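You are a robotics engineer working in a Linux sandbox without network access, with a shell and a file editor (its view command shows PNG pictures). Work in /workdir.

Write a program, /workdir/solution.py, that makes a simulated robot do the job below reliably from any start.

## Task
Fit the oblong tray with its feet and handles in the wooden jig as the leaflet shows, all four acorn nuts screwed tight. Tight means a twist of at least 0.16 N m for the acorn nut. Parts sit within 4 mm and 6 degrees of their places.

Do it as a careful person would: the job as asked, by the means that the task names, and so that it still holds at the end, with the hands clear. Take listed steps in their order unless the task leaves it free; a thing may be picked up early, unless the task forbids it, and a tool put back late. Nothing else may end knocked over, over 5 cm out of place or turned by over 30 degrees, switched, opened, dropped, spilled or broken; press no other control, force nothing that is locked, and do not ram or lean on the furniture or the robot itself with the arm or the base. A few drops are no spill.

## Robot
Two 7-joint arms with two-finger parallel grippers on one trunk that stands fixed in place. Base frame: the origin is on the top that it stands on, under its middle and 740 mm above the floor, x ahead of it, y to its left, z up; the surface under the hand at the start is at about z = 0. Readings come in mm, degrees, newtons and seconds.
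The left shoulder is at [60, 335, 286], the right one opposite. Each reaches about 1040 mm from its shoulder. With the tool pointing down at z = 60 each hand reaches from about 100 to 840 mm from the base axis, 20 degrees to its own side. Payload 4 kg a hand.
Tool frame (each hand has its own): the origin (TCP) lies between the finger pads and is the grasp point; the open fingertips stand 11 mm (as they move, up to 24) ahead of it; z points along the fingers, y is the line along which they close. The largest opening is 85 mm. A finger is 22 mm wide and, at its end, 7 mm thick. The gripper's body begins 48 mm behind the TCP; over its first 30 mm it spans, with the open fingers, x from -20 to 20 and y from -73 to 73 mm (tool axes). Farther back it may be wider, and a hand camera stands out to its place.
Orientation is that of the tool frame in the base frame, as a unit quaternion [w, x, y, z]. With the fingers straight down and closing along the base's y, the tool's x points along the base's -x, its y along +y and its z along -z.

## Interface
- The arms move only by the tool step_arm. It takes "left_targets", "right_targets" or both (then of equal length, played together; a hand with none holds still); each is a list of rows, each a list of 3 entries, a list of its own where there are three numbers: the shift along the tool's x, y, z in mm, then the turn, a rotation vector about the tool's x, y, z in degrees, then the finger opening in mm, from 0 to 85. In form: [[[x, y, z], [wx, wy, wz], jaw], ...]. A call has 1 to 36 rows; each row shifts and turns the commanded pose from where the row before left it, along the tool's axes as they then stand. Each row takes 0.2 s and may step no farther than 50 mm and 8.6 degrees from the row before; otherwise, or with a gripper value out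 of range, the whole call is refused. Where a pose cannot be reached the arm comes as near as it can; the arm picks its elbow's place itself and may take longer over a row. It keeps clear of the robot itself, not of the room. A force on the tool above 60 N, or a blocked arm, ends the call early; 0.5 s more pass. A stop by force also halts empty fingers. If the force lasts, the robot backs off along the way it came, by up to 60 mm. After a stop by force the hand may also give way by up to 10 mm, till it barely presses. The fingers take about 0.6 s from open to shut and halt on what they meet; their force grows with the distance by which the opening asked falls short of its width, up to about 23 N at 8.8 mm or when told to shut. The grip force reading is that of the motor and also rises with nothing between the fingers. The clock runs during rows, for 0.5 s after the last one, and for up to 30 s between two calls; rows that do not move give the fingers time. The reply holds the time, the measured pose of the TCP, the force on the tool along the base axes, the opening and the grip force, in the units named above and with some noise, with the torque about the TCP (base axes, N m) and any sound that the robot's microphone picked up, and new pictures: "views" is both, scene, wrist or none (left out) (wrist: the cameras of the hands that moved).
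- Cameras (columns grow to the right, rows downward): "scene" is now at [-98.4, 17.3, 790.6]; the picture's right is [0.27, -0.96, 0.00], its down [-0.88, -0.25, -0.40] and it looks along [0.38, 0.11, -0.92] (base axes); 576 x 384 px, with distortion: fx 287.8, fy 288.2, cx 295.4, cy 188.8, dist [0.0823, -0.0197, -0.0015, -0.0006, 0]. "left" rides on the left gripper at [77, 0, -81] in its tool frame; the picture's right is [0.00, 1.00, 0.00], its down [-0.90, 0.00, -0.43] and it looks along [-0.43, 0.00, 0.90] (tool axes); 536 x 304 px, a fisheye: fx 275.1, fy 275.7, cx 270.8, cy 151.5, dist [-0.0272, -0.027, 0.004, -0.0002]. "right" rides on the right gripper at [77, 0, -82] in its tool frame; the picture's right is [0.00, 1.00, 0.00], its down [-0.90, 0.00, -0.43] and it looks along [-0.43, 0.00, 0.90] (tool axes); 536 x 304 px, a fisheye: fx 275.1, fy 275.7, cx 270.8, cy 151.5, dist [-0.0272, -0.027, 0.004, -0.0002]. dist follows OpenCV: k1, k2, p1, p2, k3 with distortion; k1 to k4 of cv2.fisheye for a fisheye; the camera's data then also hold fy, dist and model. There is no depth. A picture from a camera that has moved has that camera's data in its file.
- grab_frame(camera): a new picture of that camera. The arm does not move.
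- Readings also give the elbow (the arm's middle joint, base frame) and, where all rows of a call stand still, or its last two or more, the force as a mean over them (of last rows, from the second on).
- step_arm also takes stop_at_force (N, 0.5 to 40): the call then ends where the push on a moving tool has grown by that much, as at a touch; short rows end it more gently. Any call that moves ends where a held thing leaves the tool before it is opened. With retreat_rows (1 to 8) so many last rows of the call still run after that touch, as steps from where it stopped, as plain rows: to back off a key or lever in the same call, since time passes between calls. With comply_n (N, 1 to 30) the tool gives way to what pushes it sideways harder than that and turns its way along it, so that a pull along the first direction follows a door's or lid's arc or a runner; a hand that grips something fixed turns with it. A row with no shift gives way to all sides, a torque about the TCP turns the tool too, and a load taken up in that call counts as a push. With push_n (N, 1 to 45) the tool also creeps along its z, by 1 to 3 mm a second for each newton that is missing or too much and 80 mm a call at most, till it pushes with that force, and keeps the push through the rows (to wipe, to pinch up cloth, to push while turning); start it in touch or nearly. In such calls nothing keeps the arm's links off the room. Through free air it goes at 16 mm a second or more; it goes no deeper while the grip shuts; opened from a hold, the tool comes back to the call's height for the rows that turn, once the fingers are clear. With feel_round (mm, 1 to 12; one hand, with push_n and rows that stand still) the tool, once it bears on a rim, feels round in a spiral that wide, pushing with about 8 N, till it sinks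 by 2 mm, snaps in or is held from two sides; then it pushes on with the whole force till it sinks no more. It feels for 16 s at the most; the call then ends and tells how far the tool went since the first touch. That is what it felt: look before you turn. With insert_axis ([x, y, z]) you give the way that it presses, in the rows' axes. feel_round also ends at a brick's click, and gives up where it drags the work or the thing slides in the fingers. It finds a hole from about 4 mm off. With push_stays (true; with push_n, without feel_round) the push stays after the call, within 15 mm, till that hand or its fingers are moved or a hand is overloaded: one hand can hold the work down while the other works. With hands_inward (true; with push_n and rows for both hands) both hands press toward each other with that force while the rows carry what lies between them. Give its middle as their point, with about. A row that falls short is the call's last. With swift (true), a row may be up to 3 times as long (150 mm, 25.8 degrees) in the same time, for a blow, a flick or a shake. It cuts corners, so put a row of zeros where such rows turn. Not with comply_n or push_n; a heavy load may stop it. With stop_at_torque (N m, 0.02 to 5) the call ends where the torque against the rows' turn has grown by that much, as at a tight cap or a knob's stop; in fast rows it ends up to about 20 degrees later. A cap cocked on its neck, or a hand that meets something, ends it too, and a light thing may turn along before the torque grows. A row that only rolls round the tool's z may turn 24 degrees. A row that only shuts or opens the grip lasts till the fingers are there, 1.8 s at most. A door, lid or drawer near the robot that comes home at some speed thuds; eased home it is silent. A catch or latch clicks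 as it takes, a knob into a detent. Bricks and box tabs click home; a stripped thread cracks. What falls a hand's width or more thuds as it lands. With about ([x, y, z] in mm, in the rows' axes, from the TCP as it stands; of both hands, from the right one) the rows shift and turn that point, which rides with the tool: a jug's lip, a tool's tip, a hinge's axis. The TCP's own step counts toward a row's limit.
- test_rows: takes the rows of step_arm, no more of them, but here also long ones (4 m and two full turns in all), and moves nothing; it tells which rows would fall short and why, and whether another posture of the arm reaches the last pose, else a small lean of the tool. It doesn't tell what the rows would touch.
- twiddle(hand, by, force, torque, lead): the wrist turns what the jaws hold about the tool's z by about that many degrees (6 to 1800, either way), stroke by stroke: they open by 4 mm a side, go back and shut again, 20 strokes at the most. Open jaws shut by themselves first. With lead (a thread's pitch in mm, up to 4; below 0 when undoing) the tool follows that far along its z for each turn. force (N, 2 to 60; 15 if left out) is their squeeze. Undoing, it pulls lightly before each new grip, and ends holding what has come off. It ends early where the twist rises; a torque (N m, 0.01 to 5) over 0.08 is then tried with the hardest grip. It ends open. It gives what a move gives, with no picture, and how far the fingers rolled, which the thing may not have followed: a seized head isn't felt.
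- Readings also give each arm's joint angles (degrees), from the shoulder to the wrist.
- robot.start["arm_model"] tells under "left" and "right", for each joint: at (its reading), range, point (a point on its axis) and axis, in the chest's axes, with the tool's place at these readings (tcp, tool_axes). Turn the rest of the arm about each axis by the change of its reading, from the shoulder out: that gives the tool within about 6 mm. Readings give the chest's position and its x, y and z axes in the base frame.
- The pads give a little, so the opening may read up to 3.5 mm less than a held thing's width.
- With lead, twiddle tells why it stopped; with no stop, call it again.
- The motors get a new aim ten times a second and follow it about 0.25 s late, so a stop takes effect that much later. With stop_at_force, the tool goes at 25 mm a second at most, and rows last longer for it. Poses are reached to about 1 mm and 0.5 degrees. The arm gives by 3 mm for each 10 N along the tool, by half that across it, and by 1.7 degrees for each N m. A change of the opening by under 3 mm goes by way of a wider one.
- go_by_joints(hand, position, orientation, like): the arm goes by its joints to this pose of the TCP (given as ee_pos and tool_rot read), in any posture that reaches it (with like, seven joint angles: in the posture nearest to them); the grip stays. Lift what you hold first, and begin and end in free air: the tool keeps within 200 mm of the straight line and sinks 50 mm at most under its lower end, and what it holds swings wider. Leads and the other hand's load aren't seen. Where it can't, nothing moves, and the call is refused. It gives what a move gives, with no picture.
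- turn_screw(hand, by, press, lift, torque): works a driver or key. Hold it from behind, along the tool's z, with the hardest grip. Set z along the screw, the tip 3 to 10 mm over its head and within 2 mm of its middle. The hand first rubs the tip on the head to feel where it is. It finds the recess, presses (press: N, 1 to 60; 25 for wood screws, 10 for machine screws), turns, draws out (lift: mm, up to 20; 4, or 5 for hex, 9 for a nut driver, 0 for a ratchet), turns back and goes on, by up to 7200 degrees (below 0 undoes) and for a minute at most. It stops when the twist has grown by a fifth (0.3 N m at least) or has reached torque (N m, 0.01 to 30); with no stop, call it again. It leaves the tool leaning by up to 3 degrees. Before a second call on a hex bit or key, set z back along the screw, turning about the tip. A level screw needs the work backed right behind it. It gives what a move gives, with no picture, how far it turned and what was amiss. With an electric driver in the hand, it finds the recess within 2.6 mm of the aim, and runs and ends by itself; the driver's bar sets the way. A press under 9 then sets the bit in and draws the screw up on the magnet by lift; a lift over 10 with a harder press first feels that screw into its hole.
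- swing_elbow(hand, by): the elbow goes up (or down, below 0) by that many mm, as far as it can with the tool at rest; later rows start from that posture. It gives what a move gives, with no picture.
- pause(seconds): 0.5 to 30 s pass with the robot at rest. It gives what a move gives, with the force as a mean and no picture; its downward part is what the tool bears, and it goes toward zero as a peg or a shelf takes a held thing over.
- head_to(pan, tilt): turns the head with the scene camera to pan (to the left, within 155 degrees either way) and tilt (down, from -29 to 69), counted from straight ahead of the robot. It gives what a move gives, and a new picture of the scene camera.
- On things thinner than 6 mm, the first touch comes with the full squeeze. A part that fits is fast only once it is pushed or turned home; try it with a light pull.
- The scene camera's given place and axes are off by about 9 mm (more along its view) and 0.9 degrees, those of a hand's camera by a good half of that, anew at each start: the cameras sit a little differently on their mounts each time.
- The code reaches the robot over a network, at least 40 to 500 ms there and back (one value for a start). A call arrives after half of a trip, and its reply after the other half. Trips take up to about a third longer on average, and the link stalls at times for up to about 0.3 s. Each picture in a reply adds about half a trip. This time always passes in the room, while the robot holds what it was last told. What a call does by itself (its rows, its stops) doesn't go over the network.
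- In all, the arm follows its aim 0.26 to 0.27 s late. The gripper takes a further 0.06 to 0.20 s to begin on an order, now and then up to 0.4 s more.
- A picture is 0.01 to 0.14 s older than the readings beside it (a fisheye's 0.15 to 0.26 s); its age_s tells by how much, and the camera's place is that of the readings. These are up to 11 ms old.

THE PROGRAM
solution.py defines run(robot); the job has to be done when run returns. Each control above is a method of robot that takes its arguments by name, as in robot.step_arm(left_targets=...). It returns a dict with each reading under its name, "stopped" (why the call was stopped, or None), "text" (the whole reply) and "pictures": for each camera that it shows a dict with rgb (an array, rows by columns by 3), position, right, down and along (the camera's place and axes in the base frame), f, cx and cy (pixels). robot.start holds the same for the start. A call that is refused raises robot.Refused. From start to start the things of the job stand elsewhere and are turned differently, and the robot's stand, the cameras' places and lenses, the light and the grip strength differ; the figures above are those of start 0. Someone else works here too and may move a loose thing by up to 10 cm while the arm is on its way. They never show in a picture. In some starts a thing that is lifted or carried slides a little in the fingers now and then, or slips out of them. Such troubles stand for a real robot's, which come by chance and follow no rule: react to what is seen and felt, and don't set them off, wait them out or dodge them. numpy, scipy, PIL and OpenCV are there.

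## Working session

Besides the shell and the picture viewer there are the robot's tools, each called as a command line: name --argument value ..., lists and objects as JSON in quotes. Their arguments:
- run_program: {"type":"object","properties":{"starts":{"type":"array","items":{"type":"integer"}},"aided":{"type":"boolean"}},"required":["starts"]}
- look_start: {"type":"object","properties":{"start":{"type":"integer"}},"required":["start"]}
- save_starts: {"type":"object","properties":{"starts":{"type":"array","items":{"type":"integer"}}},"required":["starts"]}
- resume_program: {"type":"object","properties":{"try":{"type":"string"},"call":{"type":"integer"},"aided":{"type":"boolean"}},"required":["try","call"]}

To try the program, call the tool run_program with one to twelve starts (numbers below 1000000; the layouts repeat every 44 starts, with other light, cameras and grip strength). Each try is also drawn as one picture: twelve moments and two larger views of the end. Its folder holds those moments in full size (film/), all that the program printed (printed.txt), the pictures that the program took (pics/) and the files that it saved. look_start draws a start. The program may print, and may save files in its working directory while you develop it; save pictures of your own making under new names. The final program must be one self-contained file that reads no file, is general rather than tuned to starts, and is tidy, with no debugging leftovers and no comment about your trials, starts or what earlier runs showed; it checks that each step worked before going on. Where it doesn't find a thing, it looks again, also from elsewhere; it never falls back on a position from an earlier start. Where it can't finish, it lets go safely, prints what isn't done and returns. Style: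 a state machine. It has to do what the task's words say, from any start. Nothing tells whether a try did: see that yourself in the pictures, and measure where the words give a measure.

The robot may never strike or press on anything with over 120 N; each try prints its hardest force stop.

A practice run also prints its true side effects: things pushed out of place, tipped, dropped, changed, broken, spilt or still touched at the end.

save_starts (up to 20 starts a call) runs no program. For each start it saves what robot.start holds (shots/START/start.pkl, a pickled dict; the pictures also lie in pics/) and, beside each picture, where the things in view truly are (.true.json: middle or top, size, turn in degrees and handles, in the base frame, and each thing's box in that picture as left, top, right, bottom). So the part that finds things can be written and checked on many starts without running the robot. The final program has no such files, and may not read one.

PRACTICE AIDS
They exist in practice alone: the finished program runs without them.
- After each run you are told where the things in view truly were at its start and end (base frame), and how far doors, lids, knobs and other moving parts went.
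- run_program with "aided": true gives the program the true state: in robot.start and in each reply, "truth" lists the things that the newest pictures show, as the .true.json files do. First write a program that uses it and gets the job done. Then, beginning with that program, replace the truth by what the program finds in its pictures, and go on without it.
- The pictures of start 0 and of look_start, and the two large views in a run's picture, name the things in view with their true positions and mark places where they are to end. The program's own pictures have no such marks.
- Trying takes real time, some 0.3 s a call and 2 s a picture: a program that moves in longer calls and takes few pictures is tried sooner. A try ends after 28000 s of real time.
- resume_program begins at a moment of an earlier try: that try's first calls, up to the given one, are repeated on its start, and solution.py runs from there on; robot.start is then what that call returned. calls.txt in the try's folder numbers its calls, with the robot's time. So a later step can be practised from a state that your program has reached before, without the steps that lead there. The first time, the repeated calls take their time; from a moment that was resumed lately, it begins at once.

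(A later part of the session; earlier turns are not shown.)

```bash
cd /workdir && for r in 031_start13 031_start16 031_start24 032_start44 034_start29 034_start57; do echo == $r; awk '/line_up_tray$/{p=1} p{print} /\] (release|recover)/{if(p)exit}' runs/$r/log.txt | grep -v "line_up_tray L[0-9]* tray" | cut -c1-190; done
```

```text
== 031_start13
[477s #347 cpu30] line_up_tray
      fit line_up_tray L63 holes (600.2 11.9 58.7 y-0.1 t0.5) m0.93 s1.00 d[ 0.8 -0.6  1.  -0.3 -0.2 -0.1] err[1.1 0.8 -0.7 y-0.1 T1 z58]
      fit line_up_tray L64 holes (599.3 23.1 70.1 y-0.3 t2.3) m0.61 s1.00 d[-2.5  4.4 -1.  -0.1  0.3 -0.3] err[1.3 1.6 12.7 y-0.3 T10 z39]
      fit line_up_tray L65 holes (591.1 17.3 83.9 y-4.0 t11.5) m0.32 s1.00 d[ 1.6  0.  -0.9 -0.2 -0.5 -1.2] err[-9.3 -5.8 26.3 y-4.0 T10 z39]
      fit line_up_tray L66 holes (598.8 24.5 57.8 y-0.2 t10.1) m0.82 s0.79 d[ 0.4  0.5  0.6  0.1 -0.1  0.4] err[0.8 -0.6 0.2 y-0.2 T10 z39]
      fit line_up_tray L67 holes (599.7 23.8 53.3 y-0.5 t7.0) m0.79 s0.79 d[ 0.4  0.7  0.5 -0.  -0.1  0.5] err[0.8 0.4 -0.2 y0.5 T7 z40]
      fit line_up_tray L68 holes (599.8 24.2 53.8 y-0.6 t7.0) m0.85 s0.79 d[ 0.4  0.6  0.7 -0.1  0.   0.4] err[0.8 -0.2 0.3 y0.4 T7 z40]
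      fit line_up_tray L69 holes (599.9 23.6 53.8 y-0.7 t7.1) m0.79 s0.79 d[ 0.4  0.5  0.5 -0.1  0.   0.4] err[0.9 0.1 0.3 y0.3 T7 z41]
      fit line_up_tray L70 holes (600.5 23.1 53.0 y-0.6 t7.1) m0.73 s0.79 d[ 0.4  0.5  0.3  0.1 -0.2  0.3] err[0.4 0.7 -0.5 y-0.6 T7 z40]
the tray's holes can't be lined up
[510s #375 cpu31] recover
== 031_start16
[452s #260 cpu17] line_up_tray
      fit line_up_tray L45 holes (380.1 98.6 60.5 y-89.7 t6.0) m1.00 s1.00 d[-0.1  0.2  0.6  0.  -0.1 -0.1] err[0.3 -1.3 -0.9 y0.3 T6 z50]
      fit line_up_tray L46 holes (380.8 98.3 75.6 y-89.8 t0.5) m1.00 s1.00 d[-0.4  0.   0.6  0.1 -0.3 -0.1] err[0.8 -0.6 -0.8 y0.2 T1 z74]
[464s #268 cpu18] seat
      lowered: off goal [-0.   0.6 -1.4  0.   0.1  0.1] F[0.2, 0.0, -3.6] w4.1 touch
[473s #270 cpu18] release
== 031_start24
[1838s #943 cpu86] line_up_tray
      fit line_up_tray L160 holes (383.5 48.5 55.5 y89.1 t7.0) m0.56 s0.81 d[-0.  -1.   0.2  0.  -0.1 -0.3] err[-0.2 0.9 -0.0 y0.1 T7 z39]
      fit line_up_tray L161 holes (382.9 48.6 55.2 y89.1 t6.9) m0.77 s0.68 d[ 0.2  1.1  0.5 -0.1  0.   0. ] err[-0.7 1.0 -0.3 y0.1 T7 z39]
      fit line_up_tray L162 holes (383.5 48.6 55.2 y89.0 t7.1) m0.83 s1.00 d[-0.   0.5  0.7 -0.3 -0.3 -0.1] err[-0.1 1.0 -0.3 y0.0 T7 z39]
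      fit line_up_tray L163 holes (379.0 49.5 58.7 y90.0 t3.4) m0.98 s1.00 d[-0.4  0.8  0.9  0.1 -0.1 -0.1] err[-0.3 1.6 0.3 y-0.0 T4 z52]
      fit line_up_tray L164 holes (380.4 49.6 64.0 y89.9 t0.9) m0.93 s1.00 d[-0.3  0.9  0.5 -0.  -0.1 -0. ] err[0.6 1.6 -0.4 y-0.1 T1 z62]
      fit line_up_tray L165 holes (380.6 49.7 64.4 y89.9 t0.3) m0.93 s1.00 d[-0.2  0.8  0.5  0.  -0.1 -0.1] err[0.6 0.7 0.0 y-0.1 T0 z64]
[1868s #965 cpu87] seat
      lowered: off goal [-0.3  0.2 -1.7 -0.1  0.  -0.2] F[-0.3, 0.3, -0.1] w3.9 free
[1877s #967 cpu87] release
== 032_start44
[320s #224 cpu18] line_up_tray
      fit line_up_tray L40 holes (381.2 51.4 60.9 y90.3 t5.6) m0.89 s1.00 d[-0.7  0.6  0.8  0.3 -0.3  0.1] err[-0.9 0.4 0.4 y0.3 T6 z48]
      fit line_up_tray L41 holes (380.9 49.8 67.5 y90.3 t4.5) m0.96 s1.00 d[-0.7  0.7  1.   0.3 -0.2 -0. ] err[-0.0 0.7 0.1 y0.3 T5 z57]
      fit line_up_tray L42 holes (378.6 50.2 66.0 y90.2 t1.8) m0.93 s1.00 d[-0.5  0.7  0.9  0.5 -0.   0.5] err[-0.8 1.1 -0.4 y0.2 T2 z62]
      fit line_up_tray L43 holes (380.4 49.3 64.2 y90.1 t0.5) m0.91 s1.00 d[-0.3  0.6  0.5  0.4 -0.2  0.2] err[-0.7 1.3 -0.2 y0.1 T1 z62]
      fit line_up_tray L44 holes (379.8 50.7 65.2 y89.9 t0.4) m0.93 s0.98 d[-0.7  0.5  0.3  0.2 -0.3  0.5] err[-0.2 0.8 -0.2 y-0.1 T1 z64]
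[338s #241 cpu19] seat
      lowered: off goal [-0.3 -0.1 -0.9 -0.   0.2 -0.1] F[0.0, 0.0, -2.8] w5.9 touch
[345s #243 cpu19] release
== 034_start29
[395s #265 cpu23] line_up_tray
      fit line_up_tray L47 holes (600.5 16.1 64.2 y-0.1 t4.3) m0.91 s1.00 d[ 1.  -0.8  1.2  0.  -0.1 -0.3] err[-0.6 -0.8 -0.2 y-0.1 T4 z56]
      fit line_up_tray L48 holes (598.7 19.8 73.2 y0.2 t0.3) m0.93 s1.00 d[ 0.8 -0.6  0.9 -0.1 -0.3 -0.1] err[-0.3 -1.2 -0.2 y0.2 T0 z73]
[406s #273 cpu23] seat
      lowered: off goal [-0.4 -0.5 -1.7 -0.1  0.1  0.2] F[0.8, 0.7, -3.5] w3.3 touch
[414s #275 cpu23] release
== 034_start57
[1497s #868 cpu86] line_up_tray
      fit line_up_tray L156 holes (603.3 18.4 70.6 y0.7 t1.8) m1.00 s1.00 d[ 0.3  0.4  1.4  0.1 -0.2 -0.3] err[0.4 -0.9 -0.8 y-0.3 T2 z67]
      fit line_up_tray L157 holes (600.5 19.8 74.7 y0.1 t0.5) m0.98 s1.00 d[-0.5  0.3  1.5 -0.1 -0.5 -0.2] err[0.6 -0.2 -0.7 y0.1 T0 z74]
[1508s #876 cpu86] seat
      lowered: off goal [ 0.8 -0.7 -1.6 -0.1  0.3  0.2] F[0.1, -1.2, -3.3] w3.6 touch
[1516s #878 cpu86] release
```

```bash
cd /workdir; ls; wc -l src/*.py; cat src/m_job.py
```

```text
bak
build.py
dev
pics
runs
shots
solution.py
src
start0
tmp
    89 src/a_head.py
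    72 src/b_shapes.py
   114 src/c_body.py
   170 src/d_view.py
   169 src/e_fit.py
    94 src/f_find.py
   150 src/g_bench.py
   204 src/h_plan.py
   159 src/i_arm.py
   174 src/j_grasp.py
   286 src/k_spot.py
   129 src/l_motion.py
   590 src/m_job.py
  2400 total


# ---------------------------------------------------------------- the job

HEAD_POSES = ((0, 62), (-35, 58), (35, 58), (0, 45), (-75, 60), (75, 60))
CATCH = {'foot': 7.0, 'tray': 15.5, 'handle': 12.5, 'nut': 2.5}     # how high over its seat a part can catch
PLAY = {'foot': 2.0, 'tray': 3.5, 'handle': 10.5, 'nut': 1.3}        # how high over its seat it still counts as in
SLIDE = 8.0         # how far a part may have slid down in the fingers
NUT_HEIGHT = 29.0
TWISTS = (0.24, 0.21, 0.19)     # N m; a weak grip may slide at the higher ones
MOST_TRIES = 12     # at one part or slot
MOST_MISHAPS = 45
MOST_STEPS = 1200
PATIENCE = 5000     # seconds
BAD_NUMBERS = (ArithmeticError, LookupError, ValueError, cv2.error)     # what a useless picture can lead to


@dataclass
class Task:
    """A part on its way to a slot or, with no slot, to a free place on the table."""
    part: Thing
    slot: Slot = None
    transfer: Transfer = None
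    arm: Arm = None
    misses: int = 0
    stroke: Stroke = None
    turned: float = 0.0


class Job:
    """The state machine: each state is a method that returns the next one, or None at the end."""

    def __init__(self, robot):
        self.rig = Rig(robot)
        self.bench = self.motion = self.task = self.scene = None
        self.stage = 'foot'     # the kind of part whose step has been begun
        self.upset = False      # whether something may have disturbed the assembly
        self.hunt, self.studied = None, []
        self.mishaps = 0

    def run(self):
        state, deadline = self.survey, self.rig.reading['time'] + PATIENCE
        for _ in range(MOST_STEPS):
            if not state or self.rig.reading['time'] > deadline or self.mishaps > MOST_MISHAPS:
                break
            try:
                state = state()
            except (Mishap, *BAD_NUMBERS) as mishap:
                print(mishap)
                self.mishaps += 1
                state = self.recover
        self.finish()

    # ---- getting to know the bench

    def survey(self):
        """Finds the table, the jig, the leaflet and the wall with the head camera."""
        for arm in self.rig.arms:
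            arm.unwind()
        for pan, tilt in HEAD_POSES:
            self.rig.call('head_to', pan=pan, tilt=tilt)
            self.scene = self.rig.look('scene')
            top = find_table(self.scene)
            jig = search(self.scene, 'jig', (top > 70) & cells_near(vec(450, 0), 550))
            leaflet = jig and jig.match > 0.4 and self.find_leaflet(top, jig.pose)
            if leaflet:
                self.bench = Bench(top, jig.pose, leaflet.pose, find_wall(self.scene, jig.pose, leaflet.pose), doubt=25)
                self.motion = Motion(self.rig, self.bench)
                return self.measure_jig
        raise Mishap('the jig and the leaflet are not to be seen')

    def find_leaflet(self, top, jig):
        return search(self.scene, 'leaflet', (top > 40) & cells_near(place(jig), 600) & ~cells_near(place(jig), 170))

    def measure_jig(self):
        """Looks at both ends of the jig from all round, which gives its place and how each camera sits."""
        bench, views = self.bench, []
        for arm in self.rig.arms:
            self.motion.looks.clear()
            for number, spin in enumerate((45, 135, 225, 315)):
                for end in (STUD_X, -STUD_X)[::(-1) ** number]:
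                    target = carry(bench.jig, (end, 0, JIG_TOP))
                    yaw = stance_of(arm.side, shift(*target) @ DOWN)[0] + OUTWARD[arm.side] * spin
                    with suppress(NoWay):
                        views.append(self.motion.visit(target, (235, 290), [arm], (yaw, yaw - 25, yaw + 25)))
        nearer = search(views[0], 'jig', cells_near(place(bench.jig), 80)) if views else None
        bench.jig, matches = calibrate(nearer.pose if nearer else bench.jig, views + [self.scene])
        for name in SIDES:
            if sum(match > 0.6 for view, match in zip(views, matches) if view.camera is self.rig.cameras[name]) < 3:
                raise Mishap(f'the {name} camera has not got the measure of the jig')
        bench.top, bench.slots, bench.doubt = find_table(self.scene), slots_of(bench.jig), 0
        leaflet = self.find_leaflet(bench.top, bench.jig)
        rough = leaflet.pose if leaflet else bench.leaflet
        bench.leaflet = fit('leaflet', rough, views, FLAT, (22, 14, 8, 5, 3, 2)).pose
        bench.wall = find_wall(self.scene, bench.jig, bench.leaflet)
        self.overlook(self.scene)
        for view in views:
            self.notice(view)
        return self.choose

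    def overlook(self, view):
        """Takes hints of where the tray and the small parts are from the head camera."""
        bench = self.bench
        if 'tray' in bench.missing():
            hidden = behind_leaflet(bench.leaflet, place(view.lens.pose), np.dstack([FLOOR_PLAN, 0 * bench.top]))
            tray = search(view, 'tray', (bench.top > 70) & ~hidden)
            if tray:
                bench.loose = bench.small_parts() + [Thing('tray', tray.pose)]
        notice(view, bench, lambda point: True)

    def notice(self, view):
        notice(view, self.bench, lambda point: view.sharpness(point) > 0.65)

    # ---- accounting for the parts

    def times_studied(self, part):
        return sum(np.linalg.norm((part.centre - point)[:2]) < 30 for point in self.studied)

    def hints(self):
        """The hints that are worth a closer look; if a kind has one too many, one has been moved and all are in doubt."""
        balance = self.bench.balance()
        for part in self.bench.loose:
            if part.sure and balance[part.kind] > 0 and not self.times_studied(part):
                part.question()
        least = 0 if self.bench.missing() else WELL_SEEN
        return [part for part in self.bench.loose
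                if not part.sure and part.quality >= least and self.times_studied(part) < 3]

    def take_stock(self):
        """Follows up the hints and, while a part is missing, looks further afield."""
        hints, missing = self.hints(), self.bench.missing()
        if hints:
            best = max(hints, key=lambda hint: (hint.kind == 'tray', hint.quality + 0.3 * (hint.kind in missing)))
            self.task = Task(best)
            return self.study
        if not missing:
            return self.choose
        self.hunt = self.hunt or self.look_further()
        for _ in self.hunt:
            return self.take_stock
        print(f'not to be found: a {" and a ".join(sorted(missing))}')
        return None

    def look_further(self):
        """Yields after each look: from the head, then from the hands all over the table; then it doubts every part."""
        points = FLOOR_PLAN[::20, ::20].reshape(-1, 2)
        reach = np.min([np.linalg.norm(points - shoulder[:2], axis=1) for shoulder in SHOULDER.values()], 0)
        points = points[(plan_value(self.bench.top, points) > 0) & (reach < 900)]
        for _ in range(2):
            for arm in self.rig.arms:
                self.motion.rest(arm)
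            for pan, tilt in HEAD_POSES:
                self.rig.call('head_to', pan=pan, tilt=tilt)
                self.overlook(self.rig.look('scene'))
            yield
            for point in sorted(points, key=lambda point: np.linalg.norm(point - place(self.bench.jig)[:2])):
                with suppress(NoWay):
                    self.notice(self.motion.visit(vec(*point, 0), (300, 360)))
                    yield
            for part in self.bench.loose:
                part.question()
            self.studied = []
            yield

    def study(self):
        """Looks at a hint from several sides, until it is plain what lies there and how."""
        bench, hint = self.bench, self.task.part
        point, views, found = hint.centre, [], None
        self.studied.append(point)
        with suppress(NoWay):
            while len(views) < 3 and not (found and found.kind != 'nut'):
                views.append(self.motion.visit(point, (290, 350, 420) if hint.kind == 'tray' else (220, 270, 340)))
                if bench.untouched and hint.kind != 'tray':
                    self.notice(views[-1])
                    if hint.sure or hint not in bench.loose:
                        return self.take_stock
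                if len(views) > 1:
                    found = self.make_out(views, hint)
        bench.loose.remove(hint)
        if found:
            hint.kind, hint.pose, hint.quality, hint.sure = found.kind, found.pose, 1.0, True
            self.admit(hint)
        for view in views:
            self.notice(view)
        return self.take_stock

    def make_out(self, views, hint):
        """What the views show at a hint, or None; a nut may have fallen onto a stud, where the handle half hides it."""
        if hint.kind == 'tray':
            return examine_tray(views, hint.pose)
        for slot in self.bench.slots:
            if self.stage == slot.kind == 'nut' and not slot.filled and apart(slot.pose, hint.pose) < 60:
                if sum(self.shows(view, slot) for view in views) > 1:
                    return Thing('nut', slot.entry)
        return examine(views, self.bench, hint.centre)

    def admit(self, part):
        """Enters a part that has been made out: in its slot if it has come to rest right there, else as a loose one."""
        for slot in self.bench.slots:
            if not slot.filled and slot.holds(part) and slot.kind == self.bench.next_slot().kind:
                slot.filled = True
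                return
        self.bench.loose.append(part)

    # ---- deciding what comes next

    def choose(self):
        """Clears away what has gone astray, then picks the next slot in the leaflet's order and a part for it."""
        bench, slot = self.bench, self.bench.next_slot()
        bench.doubt = 0
        if bench.missing() or self.hints():
            return self.take_stock
        bench.loose, self.hunt = [part for part in bench.loose if part.sure], None
        covered = any(part.kind == 'tray' and part.astray for part in bench.loose)
        if not covered and (self.upset or (slot and slot.kind) != self.stage):
            return self.inspect
        if not slot or slot.tries >= MOST_TRIES:
            return None
        for part in sorted(bench.loose, key=lambda part: part.kind != 'tray'):
            if (part.astray or self.in_the_way(part)) and part.tries < MOST_TRIES and self.take_on(part, None):
                self.upset = part.astray
                return self.approach
        if slot.filled:
            self.task = Task(None, slot)
            return self.reach_nut
        parts = sorted((part for part in bench.loose if part.kind == slot.kind and part.tries < MOST_TRIES),
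                       key=lambda part: apart(part.pose, slot.pose) + 150 * part.tries - 1000 * part.set_aside)
        for goal, part in itertools.product((slot, None), parts):
            if self.take_on(part, goal):
                return self.approach
        slot.tries += 2
        for part in parts:
            part.question()
        raise Mishap(f'no hand can pick up a {slot.kind}')

    def in_the_way(self, part):
        """Whether the tray is due, and would hit or cover a small part."""
        ends = carry(part.pose, [(0, -20, 0), (0, 20, 0)]) if part.kind == 'handle' else part.centre
        return (self.stage == 'tray' and part.kind != 'tray' and not part.set_aside
                and np.min(tray_radius(self.bench.jig, ends, 45)) < 1)

    def take_on(self, part, slot):
        """Plans a part's way to a slot, or with no slot to a free place; returns whether there is one."""
        usual = [holds_of(part.kind, part.fallen)]
        if not slot:
            places = self.motion.free_places(part.kind, part.centre, [part])
            transfer = self.motion.plan(part, usual, places)
            if not transfer and part.kind != 'tray':
                transfer = self.plan_rescue(part, places)
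        elif part.kind == 'tray' or not part.astray:
            most_skew = np.inf if part.set_aside or part.kind == 'tray' else 1
            transfer = self.motion.plan(part, usual, equivalents(part.kind, slot.entry), part.kind == 'nut', most_skew)
        else:
            return False
        if transfer:
            self.task = Task(part, slot, transfer, self.rig.arms[SIDES.index(transfer.side)])
        return bool(transfer)

    def plan_rescue(self, part, places):
        """Plans to move a cornered part into the open just as it lies; for that the hand may go nearer the leaflet."""
        self.bench.doubt = -8
        transfer = self.motion.plan(part, list(makeshift_holds(part)), places @ as_it_lies(part.kind, part.pose))
        if not transfer:
            self.bench.doubt = 0
        return transfer

    # ---- picking up

    def approach(self):
        """Brings the open hand near the part and looks whether it is still where it was seen."""
        task, part = self.task, self.task.part
        part.tries += 1
        pick = part.pose @ task.transfer.grasp
        self.motion.go(task.arm, pick @ shift(z=-HOVER), task.transfer.holds.opening)
        pose = relocate(self.rig.look(task.arm.side), part)
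        if pose is not None:
            (distance, angle), part.pose = gap(part.pose, pose), pose
            return self.grasp if distance < 5 and angle < 8 else self.choose
        if part.tries % 3 == 0:     # it has been made out here again and again, so this view is a poor one
            return self.grasp
        part.question()
        self.studied = []
        self.motion.tried.append(pick)
        return self.choose

    def grasp(self):
        """Closes the fingers on the part, notes how it sits in them, and lifts it."""
        arm, part = self.task.arm, self.task.part
        holds, tool = self.task.transfer.holds, part.pose @ self.task.transfer.grasp
        part.question()
        self.bench.untouched, self.studied = False, []
        self.motion.tried.append(tool)
        arm.move(tool @ shift(z=-42))
        arm.move(tool @ shift(z=-12), 4, stop_at_force=4)
        arm.glide(tool, 2, stop_at_force=4)
        if gap(arm.tool, tool)[0] > 3.5:
            raise Mishap(f'the fingers have met something beside the {part.kind}')
        if part.kind == 'tray' and part.tries % 3 and relocate(self.rig.look(arm.side), part) is None:
            raise Mishap('the tray is not where it was')
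        arm.grip(0)
        if not max(1.2, holds.width - 3 - 4 * part.fallen) < arm.width < holds.width + 3.5 + 4 * part.fallen:
            raise Mishap(f'the fingers have missed the {part.kind}')
        arm.load = Load(part.kind, inverse(arm.tool) @ self.gripped(arm, part), arm.width)
        self.bench.loose.remove(part)
        arm.move(shift(z=12) @ arm.aim, 4)
        return self.carry

    def gripped(self, arm, part):
        """The pose of a part that the fingers have just closed on."""
        if part.kind == 'tray':
            return part.pose
        centred = shift(*-arm.tool[:3, 1] * carry(inverse(arm.tool), part.centre)[1]) @ part.pose
        found = fit(part.kind, part.pose, [self.rig.look(arm.side)], (3, 3, 0, 0, 0, 6), (7, 4, 3, 2, 1.5))
        if found.match < 0.25 and part.tries % 3 and not part.astray:
            raise Mishap(f'the {part.kind} is not where it was')
        return found.pose if found.match > 0.6 else centred

    # ---- putting in

    def carry(self):
        """Takes the part to just over its goal."""
        task, arm = self.task, self.task.arm
        kind, goal = arm.load.kind, task.transfer.goal
        self.motion.go(arm, shift(z=CATCH[kind] + 16 if task.slot else 25) @ goal @ inverse(arm.load.pose))
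        if not task.slot:
            return self.set_down
        if task.misses and kind in ('foot', 'nut'):
            self.check_hold(arm)
        return self.line_up_tray if kind == 'tray' else self.seat

    def check_hold(self, arm):
        """Looks at the foot or nut in the fingers, in which it may have slid down."""
        view, pose = self.rig.look(arm.side), arm.tool @ arm.load.pose
        level = turn(z=yaw_of(arm.tool @ turn(z=90)) - 90)
        found = max((fit(arm.load.kind, shift(z=-drop) @ pose, [view], (1, 0.4, 5, 0.5, 2, 4), axes=level)
                     for drop in (0, 3, 6, 9, 12)), key=lambda found: found.snug)
        if found.match > 0.65:
            arm.load.pose = inverse(arm.tool) @ found.pose

    def line_up_tray(self):
        """Measures the tray's holes with the free hand's camera and brings them over the studs."""
        arm, goal = self.task.arm, self.task.transfer.goal
        viewer, view = self.rig.other(arm), None
        for height, needed in zip((32, 24, 22, 22, 22, 22, 22, 22), np.linspace(0.7, 0.35, 8)):
            view = self.rig.look(viewer.side) if view else self.motion.visit(carry(goal, (0, 0, 32)), (240, 290, 340))
            held = arm.tool @ arm.load.pose
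            outline = fit('tray', held, [view], (6, 6, 6, 4, 4, 3), (16, 10, 6, 4, 3, 2, 1.5), axes=goal)
            holes = fit('holes', outline.pose, [view], (2, 2, 1.5, 0.6, 0.6, 1), (4, 3, 2, 1.5, 1.5), axes=goal)
            if holes.match * holes.seen < needed:
                view = None
                continue
            change = gap(holes.pose, held)
            arm.load.pose = inverse(arm.tool) @ holes.pose
            arm.move(shift(z=height) @ goal @ inverse(arm.load.pose), 4)
            if height < 30 and change[0] < 1.2 and change[1] < 0.8:
                return self.seat
        raise Mishap("the tray's holes can't be lined up")

    def seat(self):
        """Lowers the part into its slot, feeling round where it catches."""
        task, arm = self.task, self.task.arm
        kind, goal = arm.load.kind, task.transfer.goal
        tool = goal @ inverse(arm.load.pose)

        def lower():
            height = (arm.tool @ arm.load.pose)[2, 3] - goal[2, 3]
            arm.glide(shift(z=-height - 3) @ arm.aim, 0.7, stop_at_force=2.5)
            return (arm.tool @ arm.load.pose)[2, 3] - goal[2, 3]

        for height in (9, 5.5, 3) if kind != 'tray' else (3,):
            if arm.glide(shift(z=CATCH[kind] + height) @ tool, 3, stop_at_force=3):
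                break
        first = height = lower()
        for radius in (1.2, 2.2, None):
            if -2.2 < height <= PLAY[kind] or 0 < height < first - 0.75 * CATCH[kind] and kind != 'nut':
                return self.release
            if radius and 0 < height < CATCH[kind] + SLIDE:
                self.feel_round(arm, shift(z=height) @ goal, radius)
                height = lower()
        task.slot.tries += 1
        task.misses += 1
        arm.move(shift(z=max(CATCH[kind] + 16 - height, 16)) @ arm.aim, 2)
        taken = kind != 'tray' and height > CATCH[kind] + SLIDE + 4
        if taken:
            self.bench.loose.append(Thing(kind, goal, WELL_SEEN))
        if taken or task.misses > 1:
            raise Mishap(f'the {task.slot.name} does not go in')
        return self.carry

    def feel_round(self, arm, centre, radius):
        """Presses the held part down lightly and moves it round in a widening spiral, with a little waggle."""
        waggle = 2.5 * (1 + self.task.misses) if arm.load.kind == 'foot' else 0.4
        poses = [shift(*radius * min(1, n / 16) * vec(np.cos(n * np.pi / 4), np.sin(n * np.pi / 4)))
                 @ centre @ turn(z=waggle * np.sin(n * np.pi / 6)) @ inverse(arm.load.pose) for n in range(1, 25)]
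        downward = (-arm.aim[2, :3]).round(4).tolist()
        arm.play(poses + [centre @ inverse(arm.load.pose)] * 3, push_n=3, insert_axis=downward)

    def unload(self, arm):
        """Enters the part that leaves the fingers as a hint, until it has been seen again."""
        part = self.task.part
        part.pose, arm.load = arm.tool @ arm.load.pose, None
        self.bench.loose.append(part)

    def let_go(self, arm, opening):
        self.unload(arm)
        arm.grip(opening)
        arm.move(arm.aim @ shift(z=-40), 6)

    def release(self):
        """Lets go of a part that is in, and looks whether it stays there; a nut is felt for as it is screwed down."""
        arm, slot = self.task.arm, self.task.slot
        if slot.kind == 'nut':
            pivot, angles = arm.tool @ arm.load.pose, np.linspace(0, FIRST_TURN, 7)[1:]
            arm.play([shift(z=-angle / 360) @ turned_about(pivot, angle) @ arm.aim for angle in angles])
        self.let_go(arm, holds_of(slot.kind).release)
        slot.filled = True
        self.bench.loose.remove(self.task.part)
        if slot.kind != 'nut':
            self.confirm(slot, self.rig.look(arm.side))
        return self.choose

    def set_down(self):
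        """Lowers the part until it touches the table and lets go of it, to be picked up afresh."""
        task, arm = self.task, self.task.arm
        tool = task.transfer.goal @ inverse(arm.load.pose)
        arm.glide(shift(z=10) @ tool, 3, stop_at_force=2.5) or arm.glide(shift(z=-12) @ tool, 1.2, stop_at_force=2.5)
        if arm.tool[2, 3] - tool[2, 3] > 16 and task.misses < 4:
            task.misses += 1
            self.bench.loose.append(Thing('nut', task.transfer.goal))
            raise Mishap(f'something is under the {arm.load.kind}')
        task.part.set_aside = True
        self.let_go(arm, min(OPEN, arm.width + 14))
        return self.choose

    # ---- checking

    def shows(self, view, slot):
        """Whether the view shows the part in its slot."""
        found = fit(slot.kind, slot.entry, [view], (2, 2, 0, 0, 0, 2), (5, 3, 2, 1.5))
        distance, angle = gap(found.pose, slot.entry)
        return found.match > 0.45 and found.seen > 0.3 and distance < (2.8 if slot.kind == 'foot' else 4) and angle < 5

    def confirm(self, slot, view):
        """Makes sure that the part is in its slot, by that view or by up to three more from other sides."""
        target, distances = carry(slot.pose, middle(slot.kind)), (290, 350) if slot.kind == 'tray' else (200, 250, 300)
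        with suppress(NoWay):
            if self.shows(view, slot) or any(self.shows(self.motion.visit(target, distances), slot) for _ in range(3)):
                return
        self.vacate(slot)

    def vacate(self, slot):
        """Gives up a part that isn't in its slot after all; it is then looked for round there."""
        slot.filled = False
        slot.tries += 1
        self.bench.loose.append(Thing(slot.kind, slot.pose, WELL_SEEN))
        raise Mishap(f'the {slot.name} has not stayed in its place')

    def inspect(self):
        """Looks over the uppermost parts of the assembly before the next step covers them, or after an upset."""
        filled, due = [slot for slot in self.bench.slots if slot.filled], self.bench.next_slot()
        if filled and filled[-1].kind != 'nut':
            view = self.motion.visit(carry(self.bench.jig, (0, 0, 40)), (270, 320, 380))
            for slot in filled:
                if slot.kind == filled[-1].kind:
                    self.confirm(slot, view)
            self.notice(view)
        self.stage, self.upset = due and due.kind, False
        return self.choose

    # ---- screwing

    def reach_nut(self):
        """Brings a hand's open fingers down round the nut that is to be screwed."""
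        task, slot = self.task, self.task.slot
        slot.tries += 1
        options = [(stroke.cost + 0.6 * arm.resting, arm, stroke) for arm in self.rig.arms
                   for stroke in strokes(self.motion.space(arm, [slot]), slot.pose, arm.aim)]
        for _, arm, stroke in sorted(options, key=lambda option: option[0])[:8]:
            with suppress(NoWay):
                self.motion.go(arm, stroke.at(stroke.first) @ shift(z=-40), STROKE_OPENING + 3)
                if self.motion.allows(arm, [stroke.at(roll) for roll in np.linspace(stroke.first, stroke.last, 9)]):
                    task.arm, task.stroke = arm, stroke
                    for back, step in ((26, 6), (12, 3), (0, 2)):
                        arm.move(stroke.at(stroke.first) @ shift(z=-back), step, stop_at_force=4)
                    return self.run_down
        raise Mishap(f'no hand can turn the {slot.name}')

    def run_down(self):
        """Turns the nut in short strokes beside the handle until it resists."""
        task, arm, stroke = self.task, self.task.arm, self.task.stroke
        while task.turned < 1.6 * THREAD * 360:
            poses, jaws = [], []
            for roll in (stroke.roll_of(arm.aim), stroke.last, stroke.last):
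                back, onward = stroke.rows(roll, stroke.first), stroke.rows(stroke.first, stroke.last)
                poses += back + onward
                jaws += [STROKE_OPENING] * len(back) + [0] * len(onward)
            if arm.play(poses, jaws, stop_at_torque=0.12):
                return self.tighten
            task.turned += 3 * (stroke.last - stroke.first)
            if abs(arm.width - holds_of('nut').width) > 3:
                self.vacate(task.slot)
        return self.tighten

    def tighten(self):
        """Twists the nut with the hardest grip until the wrist feels that it is tight."""
        task, arm, stroke = self.task, self.task.arm, self.task.stroke
        roll = float(np.clip(-12, stroke.first, stroke.last - 24))
        for _ in range(3):
            arm.grip(STROKE_OPENING)
            arm.play(stroke.rows(stroke.roll_of(arm.aim), roll))
            twist = TWISTS[min(task.misses, len(TWISTS) - 1)]
            reply = self.rig.call('twiddle', hand=arm.side, by=24, force=60, torque=twist, lead=1)
            arm.resume()
            arm.jaw = arm.width
            if 'rose to the torque' in (reply['stopped'] or ''):
                return self.gauge
        task.misses += 1
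        if task.misses > 5:
            raise Mishap(f'the {task.slot.name} does not get tight')
        return self.run_down

    def gauge(self):
        """Touches the tight nut's top, to make sure that it has come all the way down."""
        arm, slot, stroke = self.task.arm, self.task.slot, self.task.stroke
        tool = stroke.at(stroke.roll_of(arm.aim))
        arm.move(tool @ shift(z=-40), 6)
        arm.grip(0)
        touched = arm.glide(tool @ shift(z=-15), 1.5, stop_at_force=2.5)
        top = carry(inverse(slot.pose), carry(arm.tool, (0, 0, TIP)))[2]
        slot.tight = bool(touched) and top < NUT_HEIGHT + THREAD / 2
        arm.move(tool @ shift(z=-50), 6)
        if not slot.tight:
            raise Mishap(f'the {slot.name} binds before it is down')
        return self.choose

    # ---- when something has gone wrong

    def recover(self):
        """Frees the hands: a part that is still held is set down, one that has fallen is looked for."""
        if not self.bench or not self.bench.slots:
            return self.survey
        self.upset, self.hunt, self.studied = True, None, []
        for arm in self.rig.arms:
            if arm.load and not arm.holding:
                self.unload(arm)
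                part = self.task.part
                part.pose = upright(*part.centre[:2], 0, yaw_of(part.pose))
                part.pose[2, 3] = self.bench.level(part.centre) if part.kind != 'tray' else 0
            if not arm.load and arm.tool[2, 3] < 110:
                arm.grip(max(arm.jaw, min(OPEN, arm.width + 11)))
                arm.glide(arm.aim @ shift(z=-40), 5)
        return self.put_away if any(arm.load for arm in self.rig.arms) else self.choose

    def put_away(self):
        """Takes the held part to a free place on the table, upright if that can be done."""
        task, arm = self.task, self.task.arm
        places = self.motion.free_places(arm.load.kind, place(arm.tool))
        for goals in (places, places @ as_it_lies(arm.load.kind, arm.tool @ arm.load.pose)) if len(places) else ():
            tools = goals @ inverse(arm.load.pose)
            costs = place_costs(self.motion.space(arm), tools, round(arm.width + 14)) + swing(tools, arm.aim)
            for index in np.argsort(costs)[:min(12, np.count_nonzero(np.isfinite(costs)))]:
                with suppress(NoWay):
                    self.motion.go(arm, shift(z=25) @ tools[index])
                    task.slot, task.transfer.goal = None, goals[index]
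                    return self.carry
        print(f'there is no free place for the {arm.load.kind}')
        self.lay_down(arm)
        return self.choose

    def lay_down(self, arm):
        """Lowers the held part onto whatever is under it and lets go."""
        arm.glide(shift(z=-arm.aim[2, 3]) @ arm.aim, 3, stop_at_force=3)
        self.let_go(arm, min(OPEN, arm.width + 12))

    def finish(self):
        """Lets go of anything still held, takes the hands clear and tells what isn't done."""
        for arm in self.rig.arms:
            with suppress(Mishap):
                if arm.load:
                    self.lay_down(arm)
            with suppress(Mishap):
                if self.motion:
                    self.motion.rest(arm)
        slots = self.bench.slots if self.bench else []
        undone = [slot.name for slot in slots if not slot.done] if slots else ['everything']
        print('not done: ' + ', '.join(undone) if undone else 'the tray is fitted and its four nuts are tight')


def run(robot):
    Job(robot).run()
```

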